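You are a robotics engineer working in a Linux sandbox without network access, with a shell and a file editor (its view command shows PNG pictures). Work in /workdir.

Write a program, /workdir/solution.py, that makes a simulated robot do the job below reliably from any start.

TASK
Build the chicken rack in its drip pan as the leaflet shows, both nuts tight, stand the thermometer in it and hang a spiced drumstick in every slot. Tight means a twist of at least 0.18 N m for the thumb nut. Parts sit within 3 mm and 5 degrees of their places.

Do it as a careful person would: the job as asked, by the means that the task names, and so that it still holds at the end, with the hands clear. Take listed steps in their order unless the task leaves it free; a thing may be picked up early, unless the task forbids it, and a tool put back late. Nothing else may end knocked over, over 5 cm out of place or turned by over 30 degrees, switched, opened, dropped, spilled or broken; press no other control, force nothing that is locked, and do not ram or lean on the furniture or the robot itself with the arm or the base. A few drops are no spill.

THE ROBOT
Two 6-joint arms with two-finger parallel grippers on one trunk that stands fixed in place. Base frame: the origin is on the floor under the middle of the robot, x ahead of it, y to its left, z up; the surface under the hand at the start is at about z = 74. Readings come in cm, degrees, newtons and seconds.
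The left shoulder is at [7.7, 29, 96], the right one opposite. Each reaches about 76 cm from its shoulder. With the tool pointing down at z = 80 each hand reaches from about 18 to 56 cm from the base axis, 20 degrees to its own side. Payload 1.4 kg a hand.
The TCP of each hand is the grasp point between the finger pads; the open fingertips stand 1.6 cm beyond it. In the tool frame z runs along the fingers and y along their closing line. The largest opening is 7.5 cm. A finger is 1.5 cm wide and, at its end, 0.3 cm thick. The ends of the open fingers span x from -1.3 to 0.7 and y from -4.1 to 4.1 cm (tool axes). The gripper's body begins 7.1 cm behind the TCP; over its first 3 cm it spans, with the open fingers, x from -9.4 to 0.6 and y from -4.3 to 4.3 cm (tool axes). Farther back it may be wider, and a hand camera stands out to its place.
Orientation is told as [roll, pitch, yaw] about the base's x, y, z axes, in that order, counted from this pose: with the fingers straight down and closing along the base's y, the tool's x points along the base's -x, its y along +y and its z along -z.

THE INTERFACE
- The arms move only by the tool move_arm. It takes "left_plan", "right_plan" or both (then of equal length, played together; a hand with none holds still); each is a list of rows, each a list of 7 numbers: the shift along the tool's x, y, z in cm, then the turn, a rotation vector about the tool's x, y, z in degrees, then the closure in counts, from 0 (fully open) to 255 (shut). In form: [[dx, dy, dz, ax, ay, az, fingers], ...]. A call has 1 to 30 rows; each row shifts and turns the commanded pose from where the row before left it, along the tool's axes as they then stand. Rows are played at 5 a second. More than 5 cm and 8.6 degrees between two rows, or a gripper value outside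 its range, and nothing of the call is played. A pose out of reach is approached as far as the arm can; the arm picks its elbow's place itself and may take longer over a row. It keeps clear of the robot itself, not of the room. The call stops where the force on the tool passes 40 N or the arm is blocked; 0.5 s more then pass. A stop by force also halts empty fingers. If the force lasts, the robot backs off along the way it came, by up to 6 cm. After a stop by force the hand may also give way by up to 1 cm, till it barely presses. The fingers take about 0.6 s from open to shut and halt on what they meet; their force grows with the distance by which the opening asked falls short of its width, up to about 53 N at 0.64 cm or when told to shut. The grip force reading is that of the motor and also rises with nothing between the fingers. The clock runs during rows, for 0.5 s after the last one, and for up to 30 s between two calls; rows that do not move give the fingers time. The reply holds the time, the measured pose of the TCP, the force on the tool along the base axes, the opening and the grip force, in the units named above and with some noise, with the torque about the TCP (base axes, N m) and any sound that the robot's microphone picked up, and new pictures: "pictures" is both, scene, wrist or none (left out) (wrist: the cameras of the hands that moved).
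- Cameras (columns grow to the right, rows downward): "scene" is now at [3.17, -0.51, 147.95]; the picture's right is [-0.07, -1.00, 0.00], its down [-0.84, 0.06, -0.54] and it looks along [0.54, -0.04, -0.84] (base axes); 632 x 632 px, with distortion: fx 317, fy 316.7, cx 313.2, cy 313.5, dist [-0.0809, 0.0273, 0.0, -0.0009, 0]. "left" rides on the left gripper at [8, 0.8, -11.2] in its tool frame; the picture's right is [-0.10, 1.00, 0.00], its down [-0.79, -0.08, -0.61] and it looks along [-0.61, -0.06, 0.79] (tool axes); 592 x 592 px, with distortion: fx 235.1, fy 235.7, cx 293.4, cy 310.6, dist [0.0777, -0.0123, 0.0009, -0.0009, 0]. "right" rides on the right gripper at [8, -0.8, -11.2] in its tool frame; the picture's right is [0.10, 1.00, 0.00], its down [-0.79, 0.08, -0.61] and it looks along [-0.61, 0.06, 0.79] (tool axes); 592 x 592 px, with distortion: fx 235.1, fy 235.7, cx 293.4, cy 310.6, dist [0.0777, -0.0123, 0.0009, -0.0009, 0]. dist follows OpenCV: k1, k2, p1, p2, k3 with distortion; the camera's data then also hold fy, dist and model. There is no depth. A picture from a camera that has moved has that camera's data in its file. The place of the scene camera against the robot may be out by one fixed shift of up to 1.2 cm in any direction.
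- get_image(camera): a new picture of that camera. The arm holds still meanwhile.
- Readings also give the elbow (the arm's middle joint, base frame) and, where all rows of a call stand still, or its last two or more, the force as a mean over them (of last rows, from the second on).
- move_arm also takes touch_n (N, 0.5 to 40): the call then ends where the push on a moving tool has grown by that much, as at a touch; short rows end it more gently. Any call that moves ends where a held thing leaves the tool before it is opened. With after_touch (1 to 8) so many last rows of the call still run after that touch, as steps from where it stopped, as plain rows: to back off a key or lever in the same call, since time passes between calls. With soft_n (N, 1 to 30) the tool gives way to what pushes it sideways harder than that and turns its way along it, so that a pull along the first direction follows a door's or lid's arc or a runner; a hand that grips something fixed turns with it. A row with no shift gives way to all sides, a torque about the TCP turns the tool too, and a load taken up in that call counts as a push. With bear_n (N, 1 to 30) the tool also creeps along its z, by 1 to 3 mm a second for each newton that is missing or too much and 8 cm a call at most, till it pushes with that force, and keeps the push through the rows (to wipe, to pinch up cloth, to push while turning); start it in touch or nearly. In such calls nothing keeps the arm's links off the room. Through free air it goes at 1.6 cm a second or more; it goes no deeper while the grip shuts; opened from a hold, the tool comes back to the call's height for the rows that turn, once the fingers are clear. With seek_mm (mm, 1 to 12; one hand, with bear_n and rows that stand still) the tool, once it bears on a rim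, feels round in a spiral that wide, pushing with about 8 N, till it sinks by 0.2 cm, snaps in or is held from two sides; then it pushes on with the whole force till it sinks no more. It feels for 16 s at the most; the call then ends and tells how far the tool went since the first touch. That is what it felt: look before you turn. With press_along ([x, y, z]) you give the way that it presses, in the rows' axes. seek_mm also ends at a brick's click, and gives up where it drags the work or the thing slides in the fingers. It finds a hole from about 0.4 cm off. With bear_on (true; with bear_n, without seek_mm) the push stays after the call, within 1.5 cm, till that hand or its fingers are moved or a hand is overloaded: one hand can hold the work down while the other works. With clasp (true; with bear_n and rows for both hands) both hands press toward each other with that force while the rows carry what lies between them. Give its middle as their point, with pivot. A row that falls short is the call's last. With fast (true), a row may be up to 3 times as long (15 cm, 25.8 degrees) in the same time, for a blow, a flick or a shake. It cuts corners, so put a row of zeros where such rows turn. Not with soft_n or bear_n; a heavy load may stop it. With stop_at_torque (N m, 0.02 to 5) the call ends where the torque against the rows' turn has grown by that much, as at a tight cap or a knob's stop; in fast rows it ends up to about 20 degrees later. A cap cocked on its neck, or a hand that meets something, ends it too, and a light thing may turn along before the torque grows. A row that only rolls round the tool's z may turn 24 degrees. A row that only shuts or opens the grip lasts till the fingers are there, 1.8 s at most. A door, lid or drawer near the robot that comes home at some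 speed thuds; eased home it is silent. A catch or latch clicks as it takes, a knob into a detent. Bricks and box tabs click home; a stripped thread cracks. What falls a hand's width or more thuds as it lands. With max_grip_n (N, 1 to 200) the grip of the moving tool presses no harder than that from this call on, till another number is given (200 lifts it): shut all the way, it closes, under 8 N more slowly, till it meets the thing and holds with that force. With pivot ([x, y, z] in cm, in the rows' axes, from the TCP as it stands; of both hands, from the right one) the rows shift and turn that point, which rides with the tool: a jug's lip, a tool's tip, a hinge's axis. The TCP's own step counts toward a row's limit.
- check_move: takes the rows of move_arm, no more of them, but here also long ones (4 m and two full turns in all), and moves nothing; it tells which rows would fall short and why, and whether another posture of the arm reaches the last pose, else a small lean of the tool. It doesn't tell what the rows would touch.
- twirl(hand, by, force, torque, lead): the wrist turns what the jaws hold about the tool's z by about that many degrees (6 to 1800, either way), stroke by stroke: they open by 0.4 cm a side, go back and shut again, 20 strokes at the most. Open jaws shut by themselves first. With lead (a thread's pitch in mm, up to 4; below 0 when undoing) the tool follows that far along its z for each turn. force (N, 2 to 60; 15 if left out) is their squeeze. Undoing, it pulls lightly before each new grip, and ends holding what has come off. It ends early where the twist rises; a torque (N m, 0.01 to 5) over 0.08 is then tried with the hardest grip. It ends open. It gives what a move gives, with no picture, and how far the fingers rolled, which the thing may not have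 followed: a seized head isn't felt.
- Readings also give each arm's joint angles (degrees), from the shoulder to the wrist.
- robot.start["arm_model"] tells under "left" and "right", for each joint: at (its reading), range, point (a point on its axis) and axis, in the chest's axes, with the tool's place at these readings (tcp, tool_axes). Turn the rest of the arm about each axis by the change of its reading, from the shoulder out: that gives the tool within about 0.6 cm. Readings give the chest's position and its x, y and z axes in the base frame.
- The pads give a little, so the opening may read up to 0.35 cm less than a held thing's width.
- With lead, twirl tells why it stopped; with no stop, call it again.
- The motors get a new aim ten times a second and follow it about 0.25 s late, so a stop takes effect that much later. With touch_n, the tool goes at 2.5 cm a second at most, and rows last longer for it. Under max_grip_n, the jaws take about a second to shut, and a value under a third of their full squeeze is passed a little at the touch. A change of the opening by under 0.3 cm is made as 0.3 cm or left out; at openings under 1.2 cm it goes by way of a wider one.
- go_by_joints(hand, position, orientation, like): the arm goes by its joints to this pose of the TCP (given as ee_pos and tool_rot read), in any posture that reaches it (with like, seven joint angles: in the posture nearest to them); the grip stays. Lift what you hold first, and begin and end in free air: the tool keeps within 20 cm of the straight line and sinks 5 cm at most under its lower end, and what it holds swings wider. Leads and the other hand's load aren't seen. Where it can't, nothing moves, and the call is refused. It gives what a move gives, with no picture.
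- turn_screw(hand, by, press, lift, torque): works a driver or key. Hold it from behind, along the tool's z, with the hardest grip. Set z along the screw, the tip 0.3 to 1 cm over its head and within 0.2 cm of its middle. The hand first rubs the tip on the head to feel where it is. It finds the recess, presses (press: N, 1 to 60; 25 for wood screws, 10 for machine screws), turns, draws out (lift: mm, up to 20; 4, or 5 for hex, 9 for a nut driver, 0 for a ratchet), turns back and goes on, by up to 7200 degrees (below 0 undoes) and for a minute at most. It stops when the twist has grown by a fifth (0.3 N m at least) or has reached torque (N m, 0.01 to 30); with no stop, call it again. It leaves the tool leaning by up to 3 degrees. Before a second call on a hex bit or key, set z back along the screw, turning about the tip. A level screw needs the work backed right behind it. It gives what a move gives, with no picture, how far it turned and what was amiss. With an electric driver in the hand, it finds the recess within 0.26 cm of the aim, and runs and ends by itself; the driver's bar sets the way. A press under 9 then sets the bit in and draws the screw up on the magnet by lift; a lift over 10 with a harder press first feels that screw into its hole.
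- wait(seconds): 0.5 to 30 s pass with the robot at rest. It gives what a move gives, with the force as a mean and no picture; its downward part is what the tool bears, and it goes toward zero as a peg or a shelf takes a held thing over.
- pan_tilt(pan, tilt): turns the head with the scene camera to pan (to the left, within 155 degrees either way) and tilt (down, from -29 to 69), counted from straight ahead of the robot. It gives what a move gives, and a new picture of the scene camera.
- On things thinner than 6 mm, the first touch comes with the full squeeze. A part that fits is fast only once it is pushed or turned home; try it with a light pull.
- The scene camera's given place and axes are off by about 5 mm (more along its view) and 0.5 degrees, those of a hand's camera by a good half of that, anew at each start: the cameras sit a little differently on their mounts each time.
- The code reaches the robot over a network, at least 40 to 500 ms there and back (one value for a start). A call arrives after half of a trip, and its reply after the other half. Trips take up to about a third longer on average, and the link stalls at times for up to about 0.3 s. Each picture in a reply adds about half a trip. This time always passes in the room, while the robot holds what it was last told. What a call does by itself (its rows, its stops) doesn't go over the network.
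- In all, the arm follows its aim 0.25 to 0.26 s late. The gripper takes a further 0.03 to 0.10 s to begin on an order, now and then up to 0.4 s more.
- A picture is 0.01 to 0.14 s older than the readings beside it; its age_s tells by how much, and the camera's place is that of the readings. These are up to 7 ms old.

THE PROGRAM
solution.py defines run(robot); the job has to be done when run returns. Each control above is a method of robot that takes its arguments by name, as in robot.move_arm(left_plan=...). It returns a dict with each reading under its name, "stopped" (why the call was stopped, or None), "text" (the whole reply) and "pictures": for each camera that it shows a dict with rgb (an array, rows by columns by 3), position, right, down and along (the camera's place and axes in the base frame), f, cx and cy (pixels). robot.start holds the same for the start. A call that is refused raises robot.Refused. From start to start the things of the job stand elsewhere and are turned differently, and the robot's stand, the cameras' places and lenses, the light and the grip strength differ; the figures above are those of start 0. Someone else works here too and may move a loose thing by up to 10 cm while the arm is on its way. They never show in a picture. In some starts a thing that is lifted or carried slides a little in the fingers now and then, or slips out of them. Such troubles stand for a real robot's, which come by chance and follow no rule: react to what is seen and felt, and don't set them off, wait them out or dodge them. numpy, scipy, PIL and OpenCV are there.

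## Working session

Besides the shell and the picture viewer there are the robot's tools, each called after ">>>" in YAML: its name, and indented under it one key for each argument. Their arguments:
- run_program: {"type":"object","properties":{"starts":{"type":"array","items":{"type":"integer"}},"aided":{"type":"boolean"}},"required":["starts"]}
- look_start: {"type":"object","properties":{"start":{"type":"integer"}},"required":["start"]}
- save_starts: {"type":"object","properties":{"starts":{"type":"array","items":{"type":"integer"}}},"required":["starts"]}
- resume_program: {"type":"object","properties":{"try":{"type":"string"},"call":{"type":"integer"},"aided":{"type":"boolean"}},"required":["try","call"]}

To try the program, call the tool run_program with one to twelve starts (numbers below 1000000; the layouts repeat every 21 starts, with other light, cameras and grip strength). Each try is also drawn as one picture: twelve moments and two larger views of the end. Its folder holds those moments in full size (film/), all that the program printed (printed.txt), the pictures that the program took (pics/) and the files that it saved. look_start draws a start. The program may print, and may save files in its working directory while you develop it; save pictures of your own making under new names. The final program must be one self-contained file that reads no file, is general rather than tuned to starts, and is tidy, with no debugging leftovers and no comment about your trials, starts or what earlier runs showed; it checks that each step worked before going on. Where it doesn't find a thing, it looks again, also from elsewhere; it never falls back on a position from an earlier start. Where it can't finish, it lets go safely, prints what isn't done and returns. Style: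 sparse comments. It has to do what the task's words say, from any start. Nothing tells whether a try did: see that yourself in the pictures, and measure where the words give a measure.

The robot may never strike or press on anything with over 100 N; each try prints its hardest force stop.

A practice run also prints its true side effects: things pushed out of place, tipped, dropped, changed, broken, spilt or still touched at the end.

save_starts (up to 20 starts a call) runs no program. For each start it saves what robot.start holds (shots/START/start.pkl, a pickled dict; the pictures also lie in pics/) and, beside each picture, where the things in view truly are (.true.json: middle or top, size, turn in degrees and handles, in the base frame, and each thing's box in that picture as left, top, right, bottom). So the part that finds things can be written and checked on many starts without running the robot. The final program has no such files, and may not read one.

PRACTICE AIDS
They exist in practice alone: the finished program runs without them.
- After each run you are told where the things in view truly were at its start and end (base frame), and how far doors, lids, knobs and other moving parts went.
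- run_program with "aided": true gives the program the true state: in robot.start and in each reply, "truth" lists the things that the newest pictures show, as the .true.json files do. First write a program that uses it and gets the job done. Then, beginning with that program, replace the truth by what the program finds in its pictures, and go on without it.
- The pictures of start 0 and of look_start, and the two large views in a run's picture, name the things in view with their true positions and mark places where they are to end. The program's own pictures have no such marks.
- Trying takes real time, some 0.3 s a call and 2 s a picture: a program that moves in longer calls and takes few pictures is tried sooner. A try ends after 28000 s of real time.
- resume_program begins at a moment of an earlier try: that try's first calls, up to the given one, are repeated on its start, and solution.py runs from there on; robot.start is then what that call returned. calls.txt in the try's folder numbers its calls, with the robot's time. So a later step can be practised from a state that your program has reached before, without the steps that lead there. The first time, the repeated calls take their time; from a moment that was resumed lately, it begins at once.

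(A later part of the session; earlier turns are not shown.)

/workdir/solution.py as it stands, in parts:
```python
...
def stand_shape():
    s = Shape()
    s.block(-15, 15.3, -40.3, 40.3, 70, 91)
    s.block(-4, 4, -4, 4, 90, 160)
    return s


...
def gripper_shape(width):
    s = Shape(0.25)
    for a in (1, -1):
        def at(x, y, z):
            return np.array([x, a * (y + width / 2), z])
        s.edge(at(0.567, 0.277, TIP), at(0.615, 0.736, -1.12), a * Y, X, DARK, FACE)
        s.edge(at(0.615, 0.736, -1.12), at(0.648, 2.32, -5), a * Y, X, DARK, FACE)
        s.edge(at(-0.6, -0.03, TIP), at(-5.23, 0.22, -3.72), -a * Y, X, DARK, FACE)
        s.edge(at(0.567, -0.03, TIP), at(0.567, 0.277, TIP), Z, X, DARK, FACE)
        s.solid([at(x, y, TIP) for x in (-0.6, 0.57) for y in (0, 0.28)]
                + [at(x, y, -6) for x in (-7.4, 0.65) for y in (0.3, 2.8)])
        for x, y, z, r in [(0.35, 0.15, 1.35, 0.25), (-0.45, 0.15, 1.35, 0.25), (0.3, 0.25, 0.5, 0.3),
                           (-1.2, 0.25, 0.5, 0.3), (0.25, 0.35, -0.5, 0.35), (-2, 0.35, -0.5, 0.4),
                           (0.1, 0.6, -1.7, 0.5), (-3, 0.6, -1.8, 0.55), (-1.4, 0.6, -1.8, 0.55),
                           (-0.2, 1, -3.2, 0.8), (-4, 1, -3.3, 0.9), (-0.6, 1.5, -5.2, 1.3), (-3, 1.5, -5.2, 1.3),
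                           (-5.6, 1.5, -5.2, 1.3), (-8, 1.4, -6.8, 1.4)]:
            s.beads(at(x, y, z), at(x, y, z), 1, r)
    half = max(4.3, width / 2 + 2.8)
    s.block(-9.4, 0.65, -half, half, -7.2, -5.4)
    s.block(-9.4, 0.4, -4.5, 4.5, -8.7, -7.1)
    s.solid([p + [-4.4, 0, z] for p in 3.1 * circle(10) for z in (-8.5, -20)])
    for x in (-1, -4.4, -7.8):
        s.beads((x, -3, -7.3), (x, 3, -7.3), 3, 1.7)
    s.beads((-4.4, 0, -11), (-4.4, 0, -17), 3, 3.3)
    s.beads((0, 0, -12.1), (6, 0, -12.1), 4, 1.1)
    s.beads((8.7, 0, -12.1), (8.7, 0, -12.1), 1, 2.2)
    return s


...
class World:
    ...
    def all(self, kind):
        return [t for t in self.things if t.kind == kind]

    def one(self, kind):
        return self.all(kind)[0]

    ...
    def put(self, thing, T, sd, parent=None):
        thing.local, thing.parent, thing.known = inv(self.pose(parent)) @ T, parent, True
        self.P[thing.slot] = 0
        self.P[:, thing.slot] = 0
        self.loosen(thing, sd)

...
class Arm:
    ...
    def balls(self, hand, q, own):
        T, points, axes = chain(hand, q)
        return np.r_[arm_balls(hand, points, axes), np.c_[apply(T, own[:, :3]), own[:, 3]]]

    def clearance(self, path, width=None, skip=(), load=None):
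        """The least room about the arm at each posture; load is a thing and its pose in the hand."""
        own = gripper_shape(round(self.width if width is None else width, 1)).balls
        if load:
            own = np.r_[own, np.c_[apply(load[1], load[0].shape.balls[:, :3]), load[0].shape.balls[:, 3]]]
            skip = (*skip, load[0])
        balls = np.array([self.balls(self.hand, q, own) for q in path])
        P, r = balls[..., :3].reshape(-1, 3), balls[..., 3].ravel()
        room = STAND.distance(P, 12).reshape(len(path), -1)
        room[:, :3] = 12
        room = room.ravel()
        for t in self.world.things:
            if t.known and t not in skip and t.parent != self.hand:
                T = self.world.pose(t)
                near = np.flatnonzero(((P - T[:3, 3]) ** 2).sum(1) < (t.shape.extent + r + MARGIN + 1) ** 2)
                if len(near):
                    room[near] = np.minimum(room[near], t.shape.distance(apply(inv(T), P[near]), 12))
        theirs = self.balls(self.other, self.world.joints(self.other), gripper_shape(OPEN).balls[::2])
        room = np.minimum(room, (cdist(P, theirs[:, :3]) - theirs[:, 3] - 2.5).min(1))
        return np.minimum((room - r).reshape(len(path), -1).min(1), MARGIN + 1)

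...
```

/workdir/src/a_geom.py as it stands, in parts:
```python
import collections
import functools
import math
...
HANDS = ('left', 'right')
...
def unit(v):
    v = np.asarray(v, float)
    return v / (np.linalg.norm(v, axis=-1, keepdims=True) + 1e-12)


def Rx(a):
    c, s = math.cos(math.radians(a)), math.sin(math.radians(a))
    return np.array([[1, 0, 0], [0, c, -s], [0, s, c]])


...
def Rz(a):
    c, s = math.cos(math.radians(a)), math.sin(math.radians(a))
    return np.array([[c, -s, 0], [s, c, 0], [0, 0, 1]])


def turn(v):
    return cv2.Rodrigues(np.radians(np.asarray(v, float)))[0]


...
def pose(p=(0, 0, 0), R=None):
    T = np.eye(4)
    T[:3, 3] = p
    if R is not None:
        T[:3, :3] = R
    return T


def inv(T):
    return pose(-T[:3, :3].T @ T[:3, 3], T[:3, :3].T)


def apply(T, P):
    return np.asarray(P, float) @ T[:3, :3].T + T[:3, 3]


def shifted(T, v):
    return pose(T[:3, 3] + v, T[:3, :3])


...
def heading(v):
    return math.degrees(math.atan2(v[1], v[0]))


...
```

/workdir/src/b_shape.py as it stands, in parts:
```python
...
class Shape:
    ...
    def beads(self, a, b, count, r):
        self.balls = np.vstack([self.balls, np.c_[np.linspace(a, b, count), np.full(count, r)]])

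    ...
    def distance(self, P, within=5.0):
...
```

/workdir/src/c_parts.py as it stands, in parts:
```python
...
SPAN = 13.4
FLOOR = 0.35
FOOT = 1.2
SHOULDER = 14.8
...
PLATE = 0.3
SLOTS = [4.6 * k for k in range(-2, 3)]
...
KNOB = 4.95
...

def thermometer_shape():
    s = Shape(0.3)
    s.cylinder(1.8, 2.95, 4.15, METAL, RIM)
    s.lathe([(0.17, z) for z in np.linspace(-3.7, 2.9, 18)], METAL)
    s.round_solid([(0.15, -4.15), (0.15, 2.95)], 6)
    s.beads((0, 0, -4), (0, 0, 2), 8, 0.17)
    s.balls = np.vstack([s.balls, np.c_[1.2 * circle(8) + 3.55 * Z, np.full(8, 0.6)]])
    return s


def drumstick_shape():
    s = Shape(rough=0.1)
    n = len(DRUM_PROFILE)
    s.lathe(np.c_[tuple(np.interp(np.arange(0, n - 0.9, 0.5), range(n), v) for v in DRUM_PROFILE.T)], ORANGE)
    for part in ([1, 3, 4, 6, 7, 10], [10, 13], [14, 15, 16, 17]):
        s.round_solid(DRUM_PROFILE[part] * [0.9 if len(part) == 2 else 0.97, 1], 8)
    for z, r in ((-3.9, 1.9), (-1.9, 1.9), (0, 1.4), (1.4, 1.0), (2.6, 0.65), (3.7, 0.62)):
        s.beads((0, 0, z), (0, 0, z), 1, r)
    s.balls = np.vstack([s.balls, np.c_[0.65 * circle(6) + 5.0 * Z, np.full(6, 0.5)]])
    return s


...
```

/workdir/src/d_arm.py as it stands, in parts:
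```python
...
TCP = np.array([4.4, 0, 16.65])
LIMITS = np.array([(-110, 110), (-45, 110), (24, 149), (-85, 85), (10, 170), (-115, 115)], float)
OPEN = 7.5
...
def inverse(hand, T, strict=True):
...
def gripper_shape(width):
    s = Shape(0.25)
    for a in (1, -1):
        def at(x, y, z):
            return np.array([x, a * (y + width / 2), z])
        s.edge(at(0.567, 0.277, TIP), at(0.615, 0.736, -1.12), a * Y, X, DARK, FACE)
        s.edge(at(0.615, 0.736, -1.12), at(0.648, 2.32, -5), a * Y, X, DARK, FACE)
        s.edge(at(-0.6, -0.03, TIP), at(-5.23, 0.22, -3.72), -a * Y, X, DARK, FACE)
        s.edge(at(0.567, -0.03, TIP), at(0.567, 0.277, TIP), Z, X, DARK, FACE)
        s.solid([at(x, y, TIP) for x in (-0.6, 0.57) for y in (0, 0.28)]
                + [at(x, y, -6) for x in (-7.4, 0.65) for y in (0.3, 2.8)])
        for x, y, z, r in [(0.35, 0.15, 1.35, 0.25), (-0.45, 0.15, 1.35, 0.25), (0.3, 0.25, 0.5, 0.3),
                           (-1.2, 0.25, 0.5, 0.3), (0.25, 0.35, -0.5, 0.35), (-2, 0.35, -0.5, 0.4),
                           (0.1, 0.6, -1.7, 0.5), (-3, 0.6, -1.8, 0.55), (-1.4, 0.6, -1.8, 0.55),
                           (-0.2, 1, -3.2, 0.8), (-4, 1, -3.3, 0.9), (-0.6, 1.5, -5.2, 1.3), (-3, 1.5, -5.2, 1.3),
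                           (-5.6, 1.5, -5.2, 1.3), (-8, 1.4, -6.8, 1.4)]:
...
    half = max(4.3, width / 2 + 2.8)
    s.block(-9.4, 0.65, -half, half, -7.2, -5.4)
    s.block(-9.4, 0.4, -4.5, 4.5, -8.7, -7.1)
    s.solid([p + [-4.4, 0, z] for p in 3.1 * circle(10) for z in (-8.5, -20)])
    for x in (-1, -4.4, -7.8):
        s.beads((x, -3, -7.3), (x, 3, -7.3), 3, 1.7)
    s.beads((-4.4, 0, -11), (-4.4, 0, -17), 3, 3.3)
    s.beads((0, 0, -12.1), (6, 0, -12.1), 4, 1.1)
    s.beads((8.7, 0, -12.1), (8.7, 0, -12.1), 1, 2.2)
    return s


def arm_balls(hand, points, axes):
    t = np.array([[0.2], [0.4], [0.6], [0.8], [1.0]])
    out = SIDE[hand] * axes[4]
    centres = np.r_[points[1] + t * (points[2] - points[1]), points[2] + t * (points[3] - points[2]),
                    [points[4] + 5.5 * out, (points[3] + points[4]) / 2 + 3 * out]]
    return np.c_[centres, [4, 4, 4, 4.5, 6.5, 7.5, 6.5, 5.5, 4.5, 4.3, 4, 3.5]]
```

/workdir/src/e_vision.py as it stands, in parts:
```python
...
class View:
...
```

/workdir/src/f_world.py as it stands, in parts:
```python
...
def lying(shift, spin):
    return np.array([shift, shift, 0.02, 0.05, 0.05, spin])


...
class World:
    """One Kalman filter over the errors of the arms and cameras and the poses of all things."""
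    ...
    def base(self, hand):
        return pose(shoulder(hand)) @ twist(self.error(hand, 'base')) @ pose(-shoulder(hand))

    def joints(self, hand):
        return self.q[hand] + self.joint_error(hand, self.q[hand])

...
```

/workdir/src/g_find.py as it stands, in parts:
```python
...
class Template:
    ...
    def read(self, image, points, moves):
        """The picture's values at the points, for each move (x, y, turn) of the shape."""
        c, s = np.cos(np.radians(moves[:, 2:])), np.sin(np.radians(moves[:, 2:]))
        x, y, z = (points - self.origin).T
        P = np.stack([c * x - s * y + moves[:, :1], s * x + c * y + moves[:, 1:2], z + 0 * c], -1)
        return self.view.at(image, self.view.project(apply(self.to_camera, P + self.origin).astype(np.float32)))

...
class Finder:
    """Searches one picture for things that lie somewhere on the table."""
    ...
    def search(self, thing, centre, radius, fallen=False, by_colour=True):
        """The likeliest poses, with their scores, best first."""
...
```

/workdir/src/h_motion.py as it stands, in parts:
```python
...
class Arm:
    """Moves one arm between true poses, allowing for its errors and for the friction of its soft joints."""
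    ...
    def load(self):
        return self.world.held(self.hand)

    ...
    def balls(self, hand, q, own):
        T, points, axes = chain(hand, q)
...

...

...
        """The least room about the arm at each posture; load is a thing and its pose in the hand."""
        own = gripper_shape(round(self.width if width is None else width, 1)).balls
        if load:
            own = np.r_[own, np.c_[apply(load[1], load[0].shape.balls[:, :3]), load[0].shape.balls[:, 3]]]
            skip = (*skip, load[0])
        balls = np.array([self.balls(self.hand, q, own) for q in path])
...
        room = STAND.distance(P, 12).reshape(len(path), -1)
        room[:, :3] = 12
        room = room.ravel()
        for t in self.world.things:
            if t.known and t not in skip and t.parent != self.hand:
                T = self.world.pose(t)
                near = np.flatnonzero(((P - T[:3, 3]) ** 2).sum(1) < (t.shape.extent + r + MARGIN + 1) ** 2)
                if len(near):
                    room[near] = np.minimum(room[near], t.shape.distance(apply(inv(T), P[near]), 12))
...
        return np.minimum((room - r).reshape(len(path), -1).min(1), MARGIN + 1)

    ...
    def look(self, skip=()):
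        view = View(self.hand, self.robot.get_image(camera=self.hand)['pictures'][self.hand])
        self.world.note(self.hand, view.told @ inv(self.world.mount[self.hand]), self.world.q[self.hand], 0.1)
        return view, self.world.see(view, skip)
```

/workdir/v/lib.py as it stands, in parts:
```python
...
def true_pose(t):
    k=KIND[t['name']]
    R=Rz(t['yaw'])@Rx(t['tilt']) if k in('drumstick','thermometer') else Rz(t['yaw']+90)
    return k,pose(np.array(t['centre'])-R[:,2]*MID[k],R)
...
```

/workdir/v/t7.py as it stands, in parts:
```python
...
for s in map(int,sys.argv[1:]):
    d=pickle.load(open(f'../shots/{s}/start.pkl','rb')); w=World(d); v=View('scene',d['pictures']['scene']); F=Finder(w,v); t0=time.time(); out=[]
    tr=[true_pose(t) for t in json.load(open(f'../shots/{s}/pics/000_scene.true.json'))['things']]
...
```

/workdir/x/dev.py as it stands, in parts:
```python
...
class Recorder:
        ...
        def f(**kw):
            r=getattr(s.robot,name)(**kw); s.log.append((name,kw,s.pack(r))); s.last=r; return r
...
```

View /workdir/v/a.png

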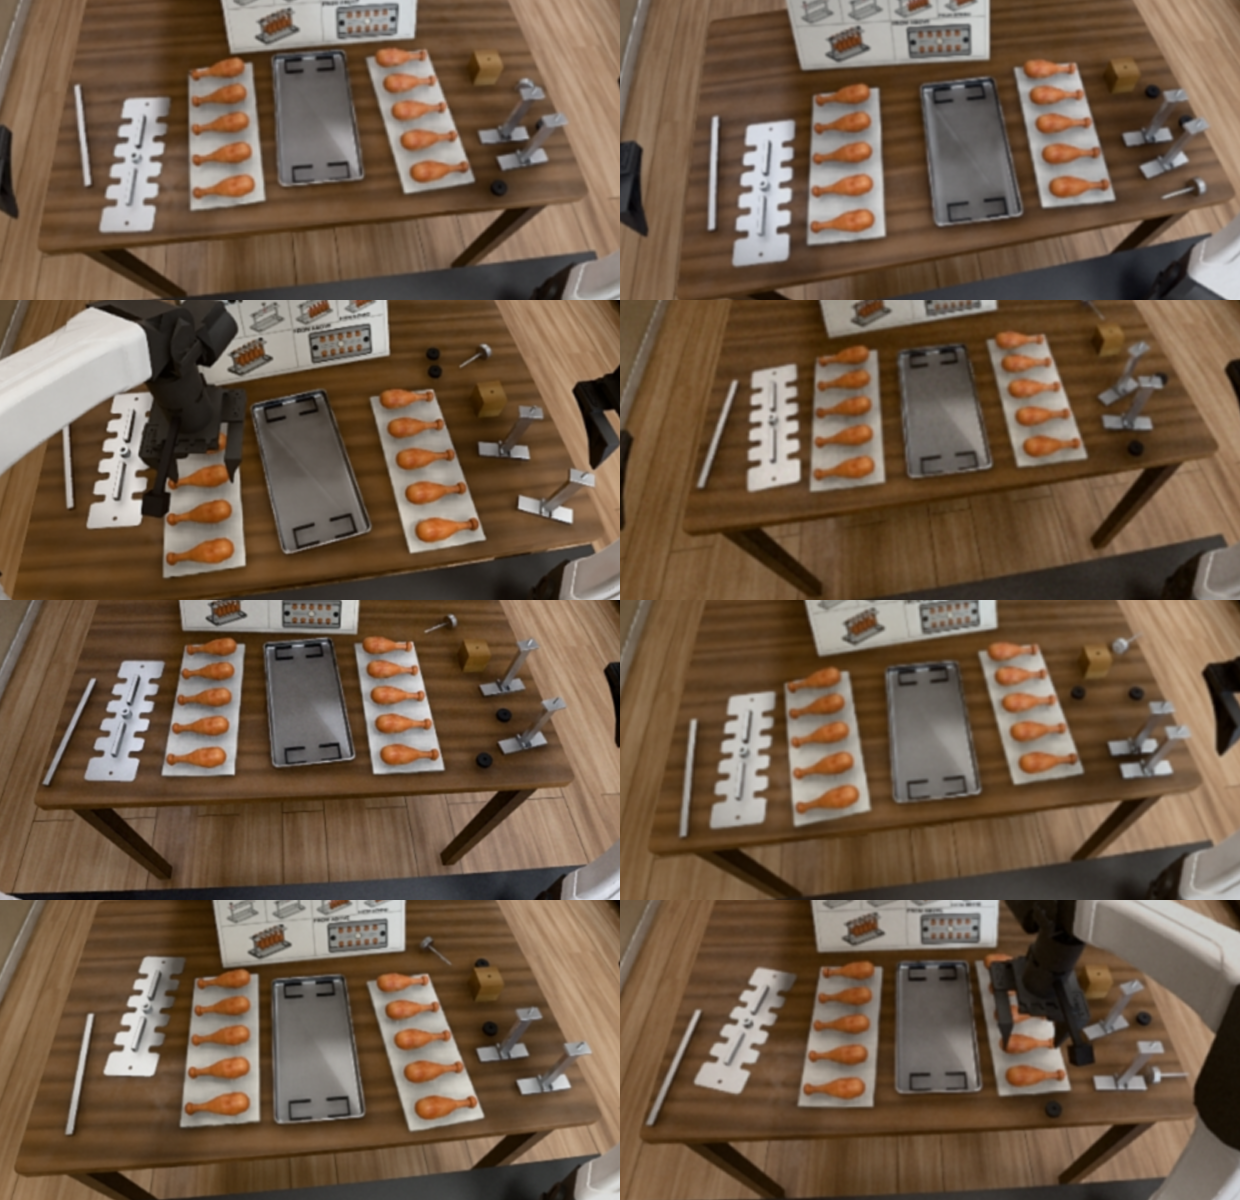

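```bash
cd /workdir
sed -i 's/s.block(-4, 4, -4, 4, 90, 160)/s.block(-4, 3, -4, 4, 90, 135)/' src/c_parts.py
python - <<'E'
p='/workdir/src/h_motion.py'; s=open(p).read()
s=s.replace('''        return np.r_[arm_balls(hand, points, axes), np.c_[apply(T, own[:, :3]), own[:, 3]]]
''','''        balls = np.r_[arm_balls(hand, points, axes), own]
        balls[-len(own):, :3] = apply(T, own[:, :3])
        return balls

    def solve(self, T):
        return inverse(self.hand, inv(self.world.base(self.hand)) @ T)
''')
s=s.replace("P, r = balls[..., :3].reshape(-1, 3), balls[..., 3].ravel()","P, r = apply(self.world.base(self.hand), balls[..., :3].reshape(-1, 3)), balls[..., 3].ravel()")
s=s.replace("def clearance(self, path, width=None, skip=(), load=None):","def clearance(self, path, width=None, skip=(), load=None, other=True):")
s=s.replace('''        theirs = self.balls(self.other, self.world.joints(self.other), gripper_shape(OPEN).balls[::2])
        room = np.minimum(room, (cdist(P, theirs[:, :3]) - theirs[:, 3] - 2.5).min(1))
''','''        for q in [self.world.joints(self.other)] if other is True else other:
            theirs = self.balls(self.other, q, gripper_shape(OPEN).balls[::2])
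            room = np.minimum(room, (cdist(P, theirs[:, :3]) - theirs[:, 3] - 1.5).min(1))
''')
open(p,'w').write(s)
p='/workdir/src/d_arm.py'; s=open(p).read()
s=s.replace("s.beads(at(x, y, z), at(x, y, z), 1, r)","s.beads(at(x, y, z), at(x, y, z), 1, r - 0.35 * (z > -2))")
open(p,'w').write(s)
E
cat > src/i_grasp.py <<'E'

# ---------------------------------------------------------------- choosing grips

ROUND = ('nut', 'thermometer', 'drumstick')
Grip = collections.namedtuple('Grip', 'pose width cost')
Reach = collections.namedtuple('Reach', 'cost spin away')


def fan(point, closing, width, depths, cost):
    """Grips on one point from all sides; a depth says how far beyond the TCP that point lies."""
    first = -X if closing[2] else -Z
    for a in range(0, 360, 8):
        z = turn(a * closing) @ first
        for y in (closing, -closing) if point[0] or point[1] else (closing,):
            for k, depth in enumerate(depths):
                yield Grip(pose(np.array(point) - depth * z, np.c_[np.cross(y, z), y, z]), width, cost + 0.4 * k)


GRIPS = {kind: [grip for line in lines for grip in fan(*line)] for kind, lines in {
    'upright': [((0, 0, 14.6), Y, 4.0, [0.5], 0.5), ((0, 0, 14.6), X, 2.2, [0.5], 0.5), ((0, 0, 11.5), Y, 2.2, [0.5], 0),
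                ((0, 0, 11.5), X, 1.0, [0.5], 0), ((0, 0, 6), Y, 2.2, [0.7], 0)],
    'brace': [((x, 0, 0.1), Y, 1.2, [1.1, 1.3], x / 3) for x in (0, 3, 6, 9)],
    'rail': [((x, 0, 1.2), Y, 0.8, [0.9, 1.2], x / 2 - 1.5) for x in (3, 5.5, 8)] + [((0, 0, 1.4), Y, 2.0, [0.8, 1.1], 1)],
    'nut': [((0, 0, 1.35), Y, 3.0, [0.8, 1.1], 0)],
    'thermometer': [((0, 0, 3.55), Y, 3.6, [0.8], 0), ((1.1, 0, 3.55), Z, 1.2, [1.1], 2)]
    + [((0, 0, z), Y, 0.34, [1.0], 2 - z / 3) for z in (1.5, -1, -3)],
    'drumstick': [((0, 0, KNOB), Y, 2.25, [0.8], 0), ((0, 0, 2.9), Y, 1.25, [0.9], 2), ((0, 0, -2.4), Y, 3.8, [0.6], 4)],
}.items()}


def spins(kind, T):
    """The turns that leave a thing looking the same."""
    if kind in ROUND:
        level = heading(T[2, :2])
        return [pose(R=Rz(level + a)) for a in range(0, 360, 12)]
    return [pose(R=Rz(a) @ Rx(b)) for a in (0, 180) for b in ((0, 90, 180, 270) if kind == 'brace' else (0,))]


def strain(q):
    """A cost for postures near the joints' ends, where nothing is left for corrections."""
    return (np.maximum(1 - np.minimum(q - LIMITS[:, 0], LIMITS[:, 1] - q) / [10, 10, 20, 10, 25, 15], 0) ** 2).sum() * 3


def reaches(arm, thing, T, choice=None, carried=(3 * Z,), slack=1.6):
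    """For each grip that the arm can have on the thing at that pose, the best way to do it."""
    world, grips = arm.world, GRIPS[thing.kind]
    to_arm, turns, tries = inv(world.base(arm.hand)), spins(thing.kind, T), collections.defaultdict(list)
    for i in range(len(grips)) if choice is None else choice:
        for spin in turns:
            tool = T @ spin @ grips[i].pose
            q = inverse(arm.hand, to_arm @ tool) if tool[2, 2] < 0.2 else None
            lifted = [inverse(arm.hand, to_arm @ shifted(tool, v)) for v in carried] if q is not None else [None]
            if all(p is not None for p in lifted):
                upward = unit(Z - tool[2, 1] * tool[:3, 1] - 0.1 * tool[:3, 2])
                for away in (unit(upward - tool[:3, 2]), -tool[:3, 2], upward):
                    back = inverse(arm.hand, to_arm @ shifted(tool, 4.5 * away))
                    if back is not None:
                        tries[grips[i].width].append((i, spin, away, tool, [q, (q + back) / 2, back, *lifted]))
    best = {}
    for width, group in tries.items():
        postures = np.array([t[4] for t in group])
        room = arm.clearance(postures.reshape(-1, 6), width + slack, [thing], other=()).reshape(len(group), -1)
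        room[:, 2] -= 0.6
        balls = gripper_shape(round(width + slack, 1)).balls
        for (i, spin, away, tool, Q), free in zip(group, room.min(1)):
            if free > 0.5:
                swept = np.vstack([apply(inv(T) @ shifted(tool, d * away), balls[:, :3]) for d in (0, 1.5, 3, 4.5)])
                own = (thing.shape.distance(swept) - np.tile(balls[:, 3], 4)).min()
                cost = max(map(strain, Q)) + 0.5 / free + 0.3 / max(own, 0.1) + 4 * tool[2, 1] ** 2 + 0.5 * (1 + tool[2, 2])
                if own > 0.45 and (i not in best or cost < best[i].cost):
                    best[i] = Reach(cost, spin, away)
    return best

E
sed -i 's/^import functools/import collections\nimport functools/' src/a_geom.py
cd v; cat > mkworlds.py <<'E'
from lib import *
out={}
for s in map(int,sys.argv[2:]):
    d=pickle.load(open(f'../shots/{s}/start.pkl','rb')); w=World(d); v=View('scene',d['pictures']['scene']); F=Finder(w,v)
    for t in {(t['name'],tuple(t['centre'])):t for c in ('scene','left','right') for t in json.load(open(f'../shots/{s}/pics/000_{c}.true.json'))['things']}.values():
        k,T=true_pose(t); w.put(next(a for a in w.all(k) if not a.known),T,lying(.04,.3))
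    for k in ('table','leaflet','board','block','nut'):
        for t in w.all(k):
            if not t.known: f=F.search(t,(58,0) if k=='table' else (50,-30) if k in('nut','block') else (50,0),25 if k=='table' else 40); w.put(t,f[0][1],lying(1,4))
    out[s]=[(t.local if t.known else None) for t in w.things]
    P=w.one('pan').local[:2,3]; print(s,P,[ (k[:2],(w.one(k).local[:2,3]-(P if k!='block' else w.one('table').local[:2,3])).round(1).tolist(),round(heading(w.one(k).local[:,0]))) for k in('table','leaflet','block')],[t.kind for t in w.things if not t.known])
pickle.dump(out,open(sys.argv[1],'wb'))
E
export OMP_NUM_THREADS=1 OPENBLAS_NUM_THREADS=1; python mkworlds.py w0.pkl 0 1 2 3 4 5 6 7 8 9 >/tmp/o1 & python mkworlds.py w1.pkl 10 11 12 13 14 15 16 17 18 19 > /tmp/o2; wait; cat /tmp/o1 /tmp/o2
cat >> lib.py <<'E'
def layout(s):
    d=pickle.load(open(f'/workdir/shots/{s}/start.pkl','rb')); w=World(d)
    for t,T in zip(w.things,pickle.load(open(f'/workdir/v/w{s//10}.pkl','rb'))[s]):
        if T is not None: w.put(t,T,lying(.1,.3))
    class R: start=d
    return w,{h:Arm(R,w,h) for h in HANDS}
E
cat > t8.py <<'E'
from lib import *
def tilt(T): return math.degrees(math.acos(-T[2,2]))
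for s in map(int,sys.argv[2:]):
    w,A=layout(s); pan=w.one('pan'); t0=time.time()
    if pan.local[0,0]<0: pan.local=pan.local@pose(R=Rz(180))
    pan.local[0,3]-=float(sys.argv[1]); P=pan.local; out=[]
    def step(name,t,G,carried=(3*Z,)):
        best=(99,); n=[0,0]
        for h,a in A.items():
            e=reaches(a,t,G,carried=carried,slack=1.0); n[1]+=len(e)
            b=reaches(a,t,t.local,choice=e) if t.known else {}
            for i in b:
                g=GRIPS[t.kind][i]; best=min(best,(b[i].cost+e[i].cost+g.cost,h[0],g.width,tilt(G@e[i].spin@g.pose)))
        if best[0]==99: n[0]=sum(len(reaches(a,t,t.local)) for a in A.values()) if t.known else -1
        out.append(name+(':%.0f%s%.0f/%.0f'%best if best[0]<99 else ':NO(%d,%d)'%tuple(n))); w.put(t,G,lying(.1,1))
    U=sorted(w.all('upright'),key=lambda t:-t.local[0,3])
    step('U',U[0],P@pose((SPAN,0,FLOOR))); step('u',U[1],P@pose((-SPAN,0,FLOOR)))
    step('b',w.one('brace'),P@pose((0,0,FLOOR+FOOT+.6))); R=P@pose((0,0,FLOOR+SHOULDER)); step('r',w.one('rail'),R)
    N=sorted(w.all('nut'),key=lambda t:-t.local[0,3]); step('N',N[0],R@pose((SPAN,0,PLATE))); step('n',N[1],R@pose((-SPAN,0,PLATE)))
    step('t',w.one('thermometer'),R@pose((0,0,2-2.95)),(4*Z,8.5*Z))
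    for side in (1,-1):
        D=sorted([t for t in w.all('drumstick') if t.known and not t.done and (t.local[1,3]-P[1,3])*side>0],key=lambda t:-t.local[0,3])
        for k,(t,x) in enumerate(zip(D,SLOTS[::-1])):
            G=R@pose((x,side*3.25,-4.1+.5)); t.done=True
            if k in (0,4): step('d',t,G,(P[:3,1]*side*3.5,))
            else: t.local=G
    print(s,'%.0f %.0fs'%(P[0,3],time.time()-t0),' '.join(out),flush=True)
E
timeout 500 python t8.py 0 0 1 2 3 4 5 6 7 8 9 >/tmp/o1 & timeout 500 python t8.py 0 10 11 12 13 14 15 16 17 18 19 > /tmp/o2; wait; cat /tmp/o1 /tmp/o2
```

```text
0 [49.7 -4.8] [('ta', [15.2, 1.9], 0), ('le', [20.6, -5.0], 1), ('bl', [-1.3, -47.5], -36)] []
1 [52.9 -3.8] [('ta', [10.7, 0.5], 0), ('le', [18.3, -4.5], 1), ('bl', [-0.5, -41.3], 13)] []
2 [38.6 -5.4] [('ta', [15.7, 3.1], 0), ('le', [26.8, 6.5], 0), ('bl', [21.6, -22.6], 0)] []
3 [ 44.9 -10.4] [('ta', [13.2, 3.7], 0), ('le', [22.5, 12.0], -7), ('bl', [-36.2, -25.2], 31)] []
4 [36.1 -5.2] [('ta', [17.7, -2.5], 0), ('le', [20.4, 1.8], 5), ('bl', [-24.7, -53.1], 40)] []
5 [52.7 -2.4] [('ta', [10.9, 0.1], 0), ('le', [19.9, 9.3], -1), ('bl', [24.0, -16.6], -10)] []
6 [43.4 -1.7] [('ta', [15.0, -0.7], 0), ('le', [23.1, -0.1], 3), ('bl', [-8.7, -52.8], -1)] []
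7 [41.  -2.2] [('ta', [13.2, 0.3], 0), ('le', [23.6, -0.1], 5), ('bl', [-32.4, -35.5], -5)] []
8 [42.4 -2.9] [('ta', [11.5, 0.1], 0), ('le', [18.9, 6.0], 0), ('bl', [-29.4, -53.0], 39)] []
9 [54.  -5.2] [('ta', [14.9, -3.2], 0), ('le', [25.6, 1.9], 4), ('bl', [-3.1, -38.3], 2)] []
10 [56.2 -2.6] [('ta', [13.1, 0.3], 0), ('le', [20.8, 7.9], -5), ('bl', [-0.5, -41.1], 3)] []
11 [46.7 -2.4] [('ta', [13.1, -0.9], 0), ('le', [22.8, 10.0], -1), ('bl', [-4.1, -38.3], 0)] []
12 [38.7 -1.9] [('ta', [15.8, -0.9], 0), ('le', [23.1, -11.8], -3), ('bl', [10.8, -38.6], -28)] []
13 [48.9 -3.3] [('ta', [15.5, 1.2], 0), ('le', [24.8, 2.3], 5), ('bl', [-27.9, -51.9], -25)] []
14 [42.6 -1.2] [('ta', [11.4, -1.4], 0), ('le', [21.4, 3.0], -2), ('bl', [-28.6, -53.1], 35)] []
15 [45.1 -3.2] [('ta', [14.6, 0.3], 0), ('le', [22.7, -2.7], 2), ('bl', [0.1, -41.3], -6)] []
16 [41.  -3.7] [('ta', [12.8, 26.1], 0), ('le', [20.2, -1.0], -4), ('bl', [16.7, -53.7], -18)] []
17 [52.1 -5.6] [('ta', [10.7, 4.2], 0), ('le', [19.1, 6.7], -1), ('bl', [11.5, -21.7], -8)] []
18 [37.3 -1.6] [('ta', [17.4, 0.0], 0), ('le', [22.0, -9.5], 3), ('bl', [-19.6, -11.3], -3)] []
19 [38.5 -2.6] [('ta', [16.0, -0.4], 0), ('le', [21.5, 5.8], -1), ('bl', [21.7, -20.8], 0)] []
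0 50 26s U:2r4/48 u:1r4/8 b:5l1/40 r:2l1/32 N:2r3/48 n:2r3/8 t:2r4/80 d:NO(15,11) d:2l2/64 d:8r4/48 d:2r2/56
1 53 34s U:3r4/56 u:1r4/8 b:5l1/40 r:2l1/32 N:NO(0,20) n:2r3/8 t:NO(81,17) d:NO(14,10) d:2l2/72 d:NO(15,10) d:2r2/64
2 39 30s U:2r4/24 u:1r2/24 b:2l1/0 r:2l1/24 N:NO(0,38) n:NO(0,64) t:4r4/80 d:2l2/80 d:5l2/56 d:2r2/64 d:3r2/56
3 45 34s U:2r4/32 u:1r2/0 b:5l1/40 r:3l1/32 N:2r3/32 n:NO(0,67) t:2r4/56 d:3l2/96 d:2l2/56 d:6r4/48 d:3r2/56
4 36 40s U:2r4/24 u:1r2/24 b:2l1/0 r:2l1/24 N:2r3/32 n:NO(0,62) t:2r4/56 d:2l2/72 d:NO(20,19) d:2r2/72 d:3r2/56
5 53 33s U:2r4/56 u:1r4/8 b:5l1/40 r:2l1/32 N:NO(24,20) n:2r3/16 t:NO(54,17) d:NO(17,10) d:2l2/72 d:3r2/80 d:2r2/64
6 43 34s U:2r4/40 u:1r2/0 b:3l1/8 r:2l1/24 N:2r3/48 n:2l3/8 t:NO(30,23) d:6l4/48 d:3l2/56 d:6r4/48 d:2r2/56
7 41 36s U:2r4/32 u:1r2/0 b:2l1/0 r:2l1/16 N:2r3/32 n:2r3/16 t:NO(56,24) d:2l2/80 d:5l2/56 d:2r2/80 d:NO(31,20)
8 42 30s U:2r4/32 u:1r2/0 b:4l1/8 r:2l1/16 N:2r3/32 n:2r3/0 t:4r4/88 d:2l2/80 d:5l2/56 d:2r2/80 d:4r2/56
9 54 37s U:2r4/56 u:1r2/8 b:NO(52,10) r:2l1/40 N:2r3/56 n:NO(0,68) t:NO(0,16) d:NO(1,9) d:2l2/80 d:NO(10,7) d:2r2/64
10 56 29s U:NO(18,11) u:2r2/16 b:NO(61,4) r:2l1/40 N:NO(26,13) n:2r3/16 t:NO(12,15) d:NO(0,7) d:2l2/80 d:NO(5,6) d:2r2/72
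11 47 31s U:2r4/48 u:1r2/8 b:5l1/32 r:2l1/32 N:2r3/40 n:2r3/0 t:NO(51,20) d:2l2/80 d:2l2/64 d:2r2/80 d:2r2/56
12 39 35s U:2r2/40 u:1r2/24 b:2l1/0 r:2l1/16 N:2r3/32 n:2r3/0 t:NO(99,25) d:2l2/80 d:4l2/56 d:2r2/80 d:3r2/56
13 49 31s U:3r4/48 u:1r2/8 b:5l1/32 r:2l1/32 N:NO(0,24) n:2r3/8 t:4r4/40 d:NO(30,11) d:3l2/56 d:NO(18,13) d:2r2/56
14 43 33s U:4r2/48 u:1r4/0 b:2l1/0 r:2l1/24 N:NO(0,30) n:2r3/0 t:NO(23,23) d:2l2/80 d:4l2/56 d:2r2/80 d:2r2/56
15 45 34s U:2r4/40 u:1r2/0 b:5l1/24 r:2l1/24 N:NO(0,29) n:2r3/0 t:NO(20,22) d:5l2/96 d:3l2/56 d:6r2/88 d:2r2/56
16 41 41s U:2r4/32 u:1r2/24 b:3l1/0 r:2l1/16 N:NO(0,34) n:NO(0,65) t:NO(54,25) d:2l2/80 d:NO(45,20) d:2r2/80 d:3r2/40
17 52 32s U:2r4/56 u:1r2/8 b:6l1/40 r:2l1/40 N:2r3/48 n:2r3/8 t:2r4/56 d:NO(13,9) d:2l2/72 d:NO(13,10) d:2r2/64
18 37 35s U:2r4/24 u:1r2/24 b:3l1/8 r:2l1/16 N:2r3/32 n:2r3/0 t:NO(84,27) d:2l2/80 d:3l2/56 d:2r2/72 d:2r2/56
19 38 32s U:2r4/32 u:1r2/24 b:2l1/0 r:2l1/16 N:NO(0,43) n:2r3/0 t:3r4/64 d:2l2/72 d:5l2/56 d:2r2/80 d:3r2/56
```

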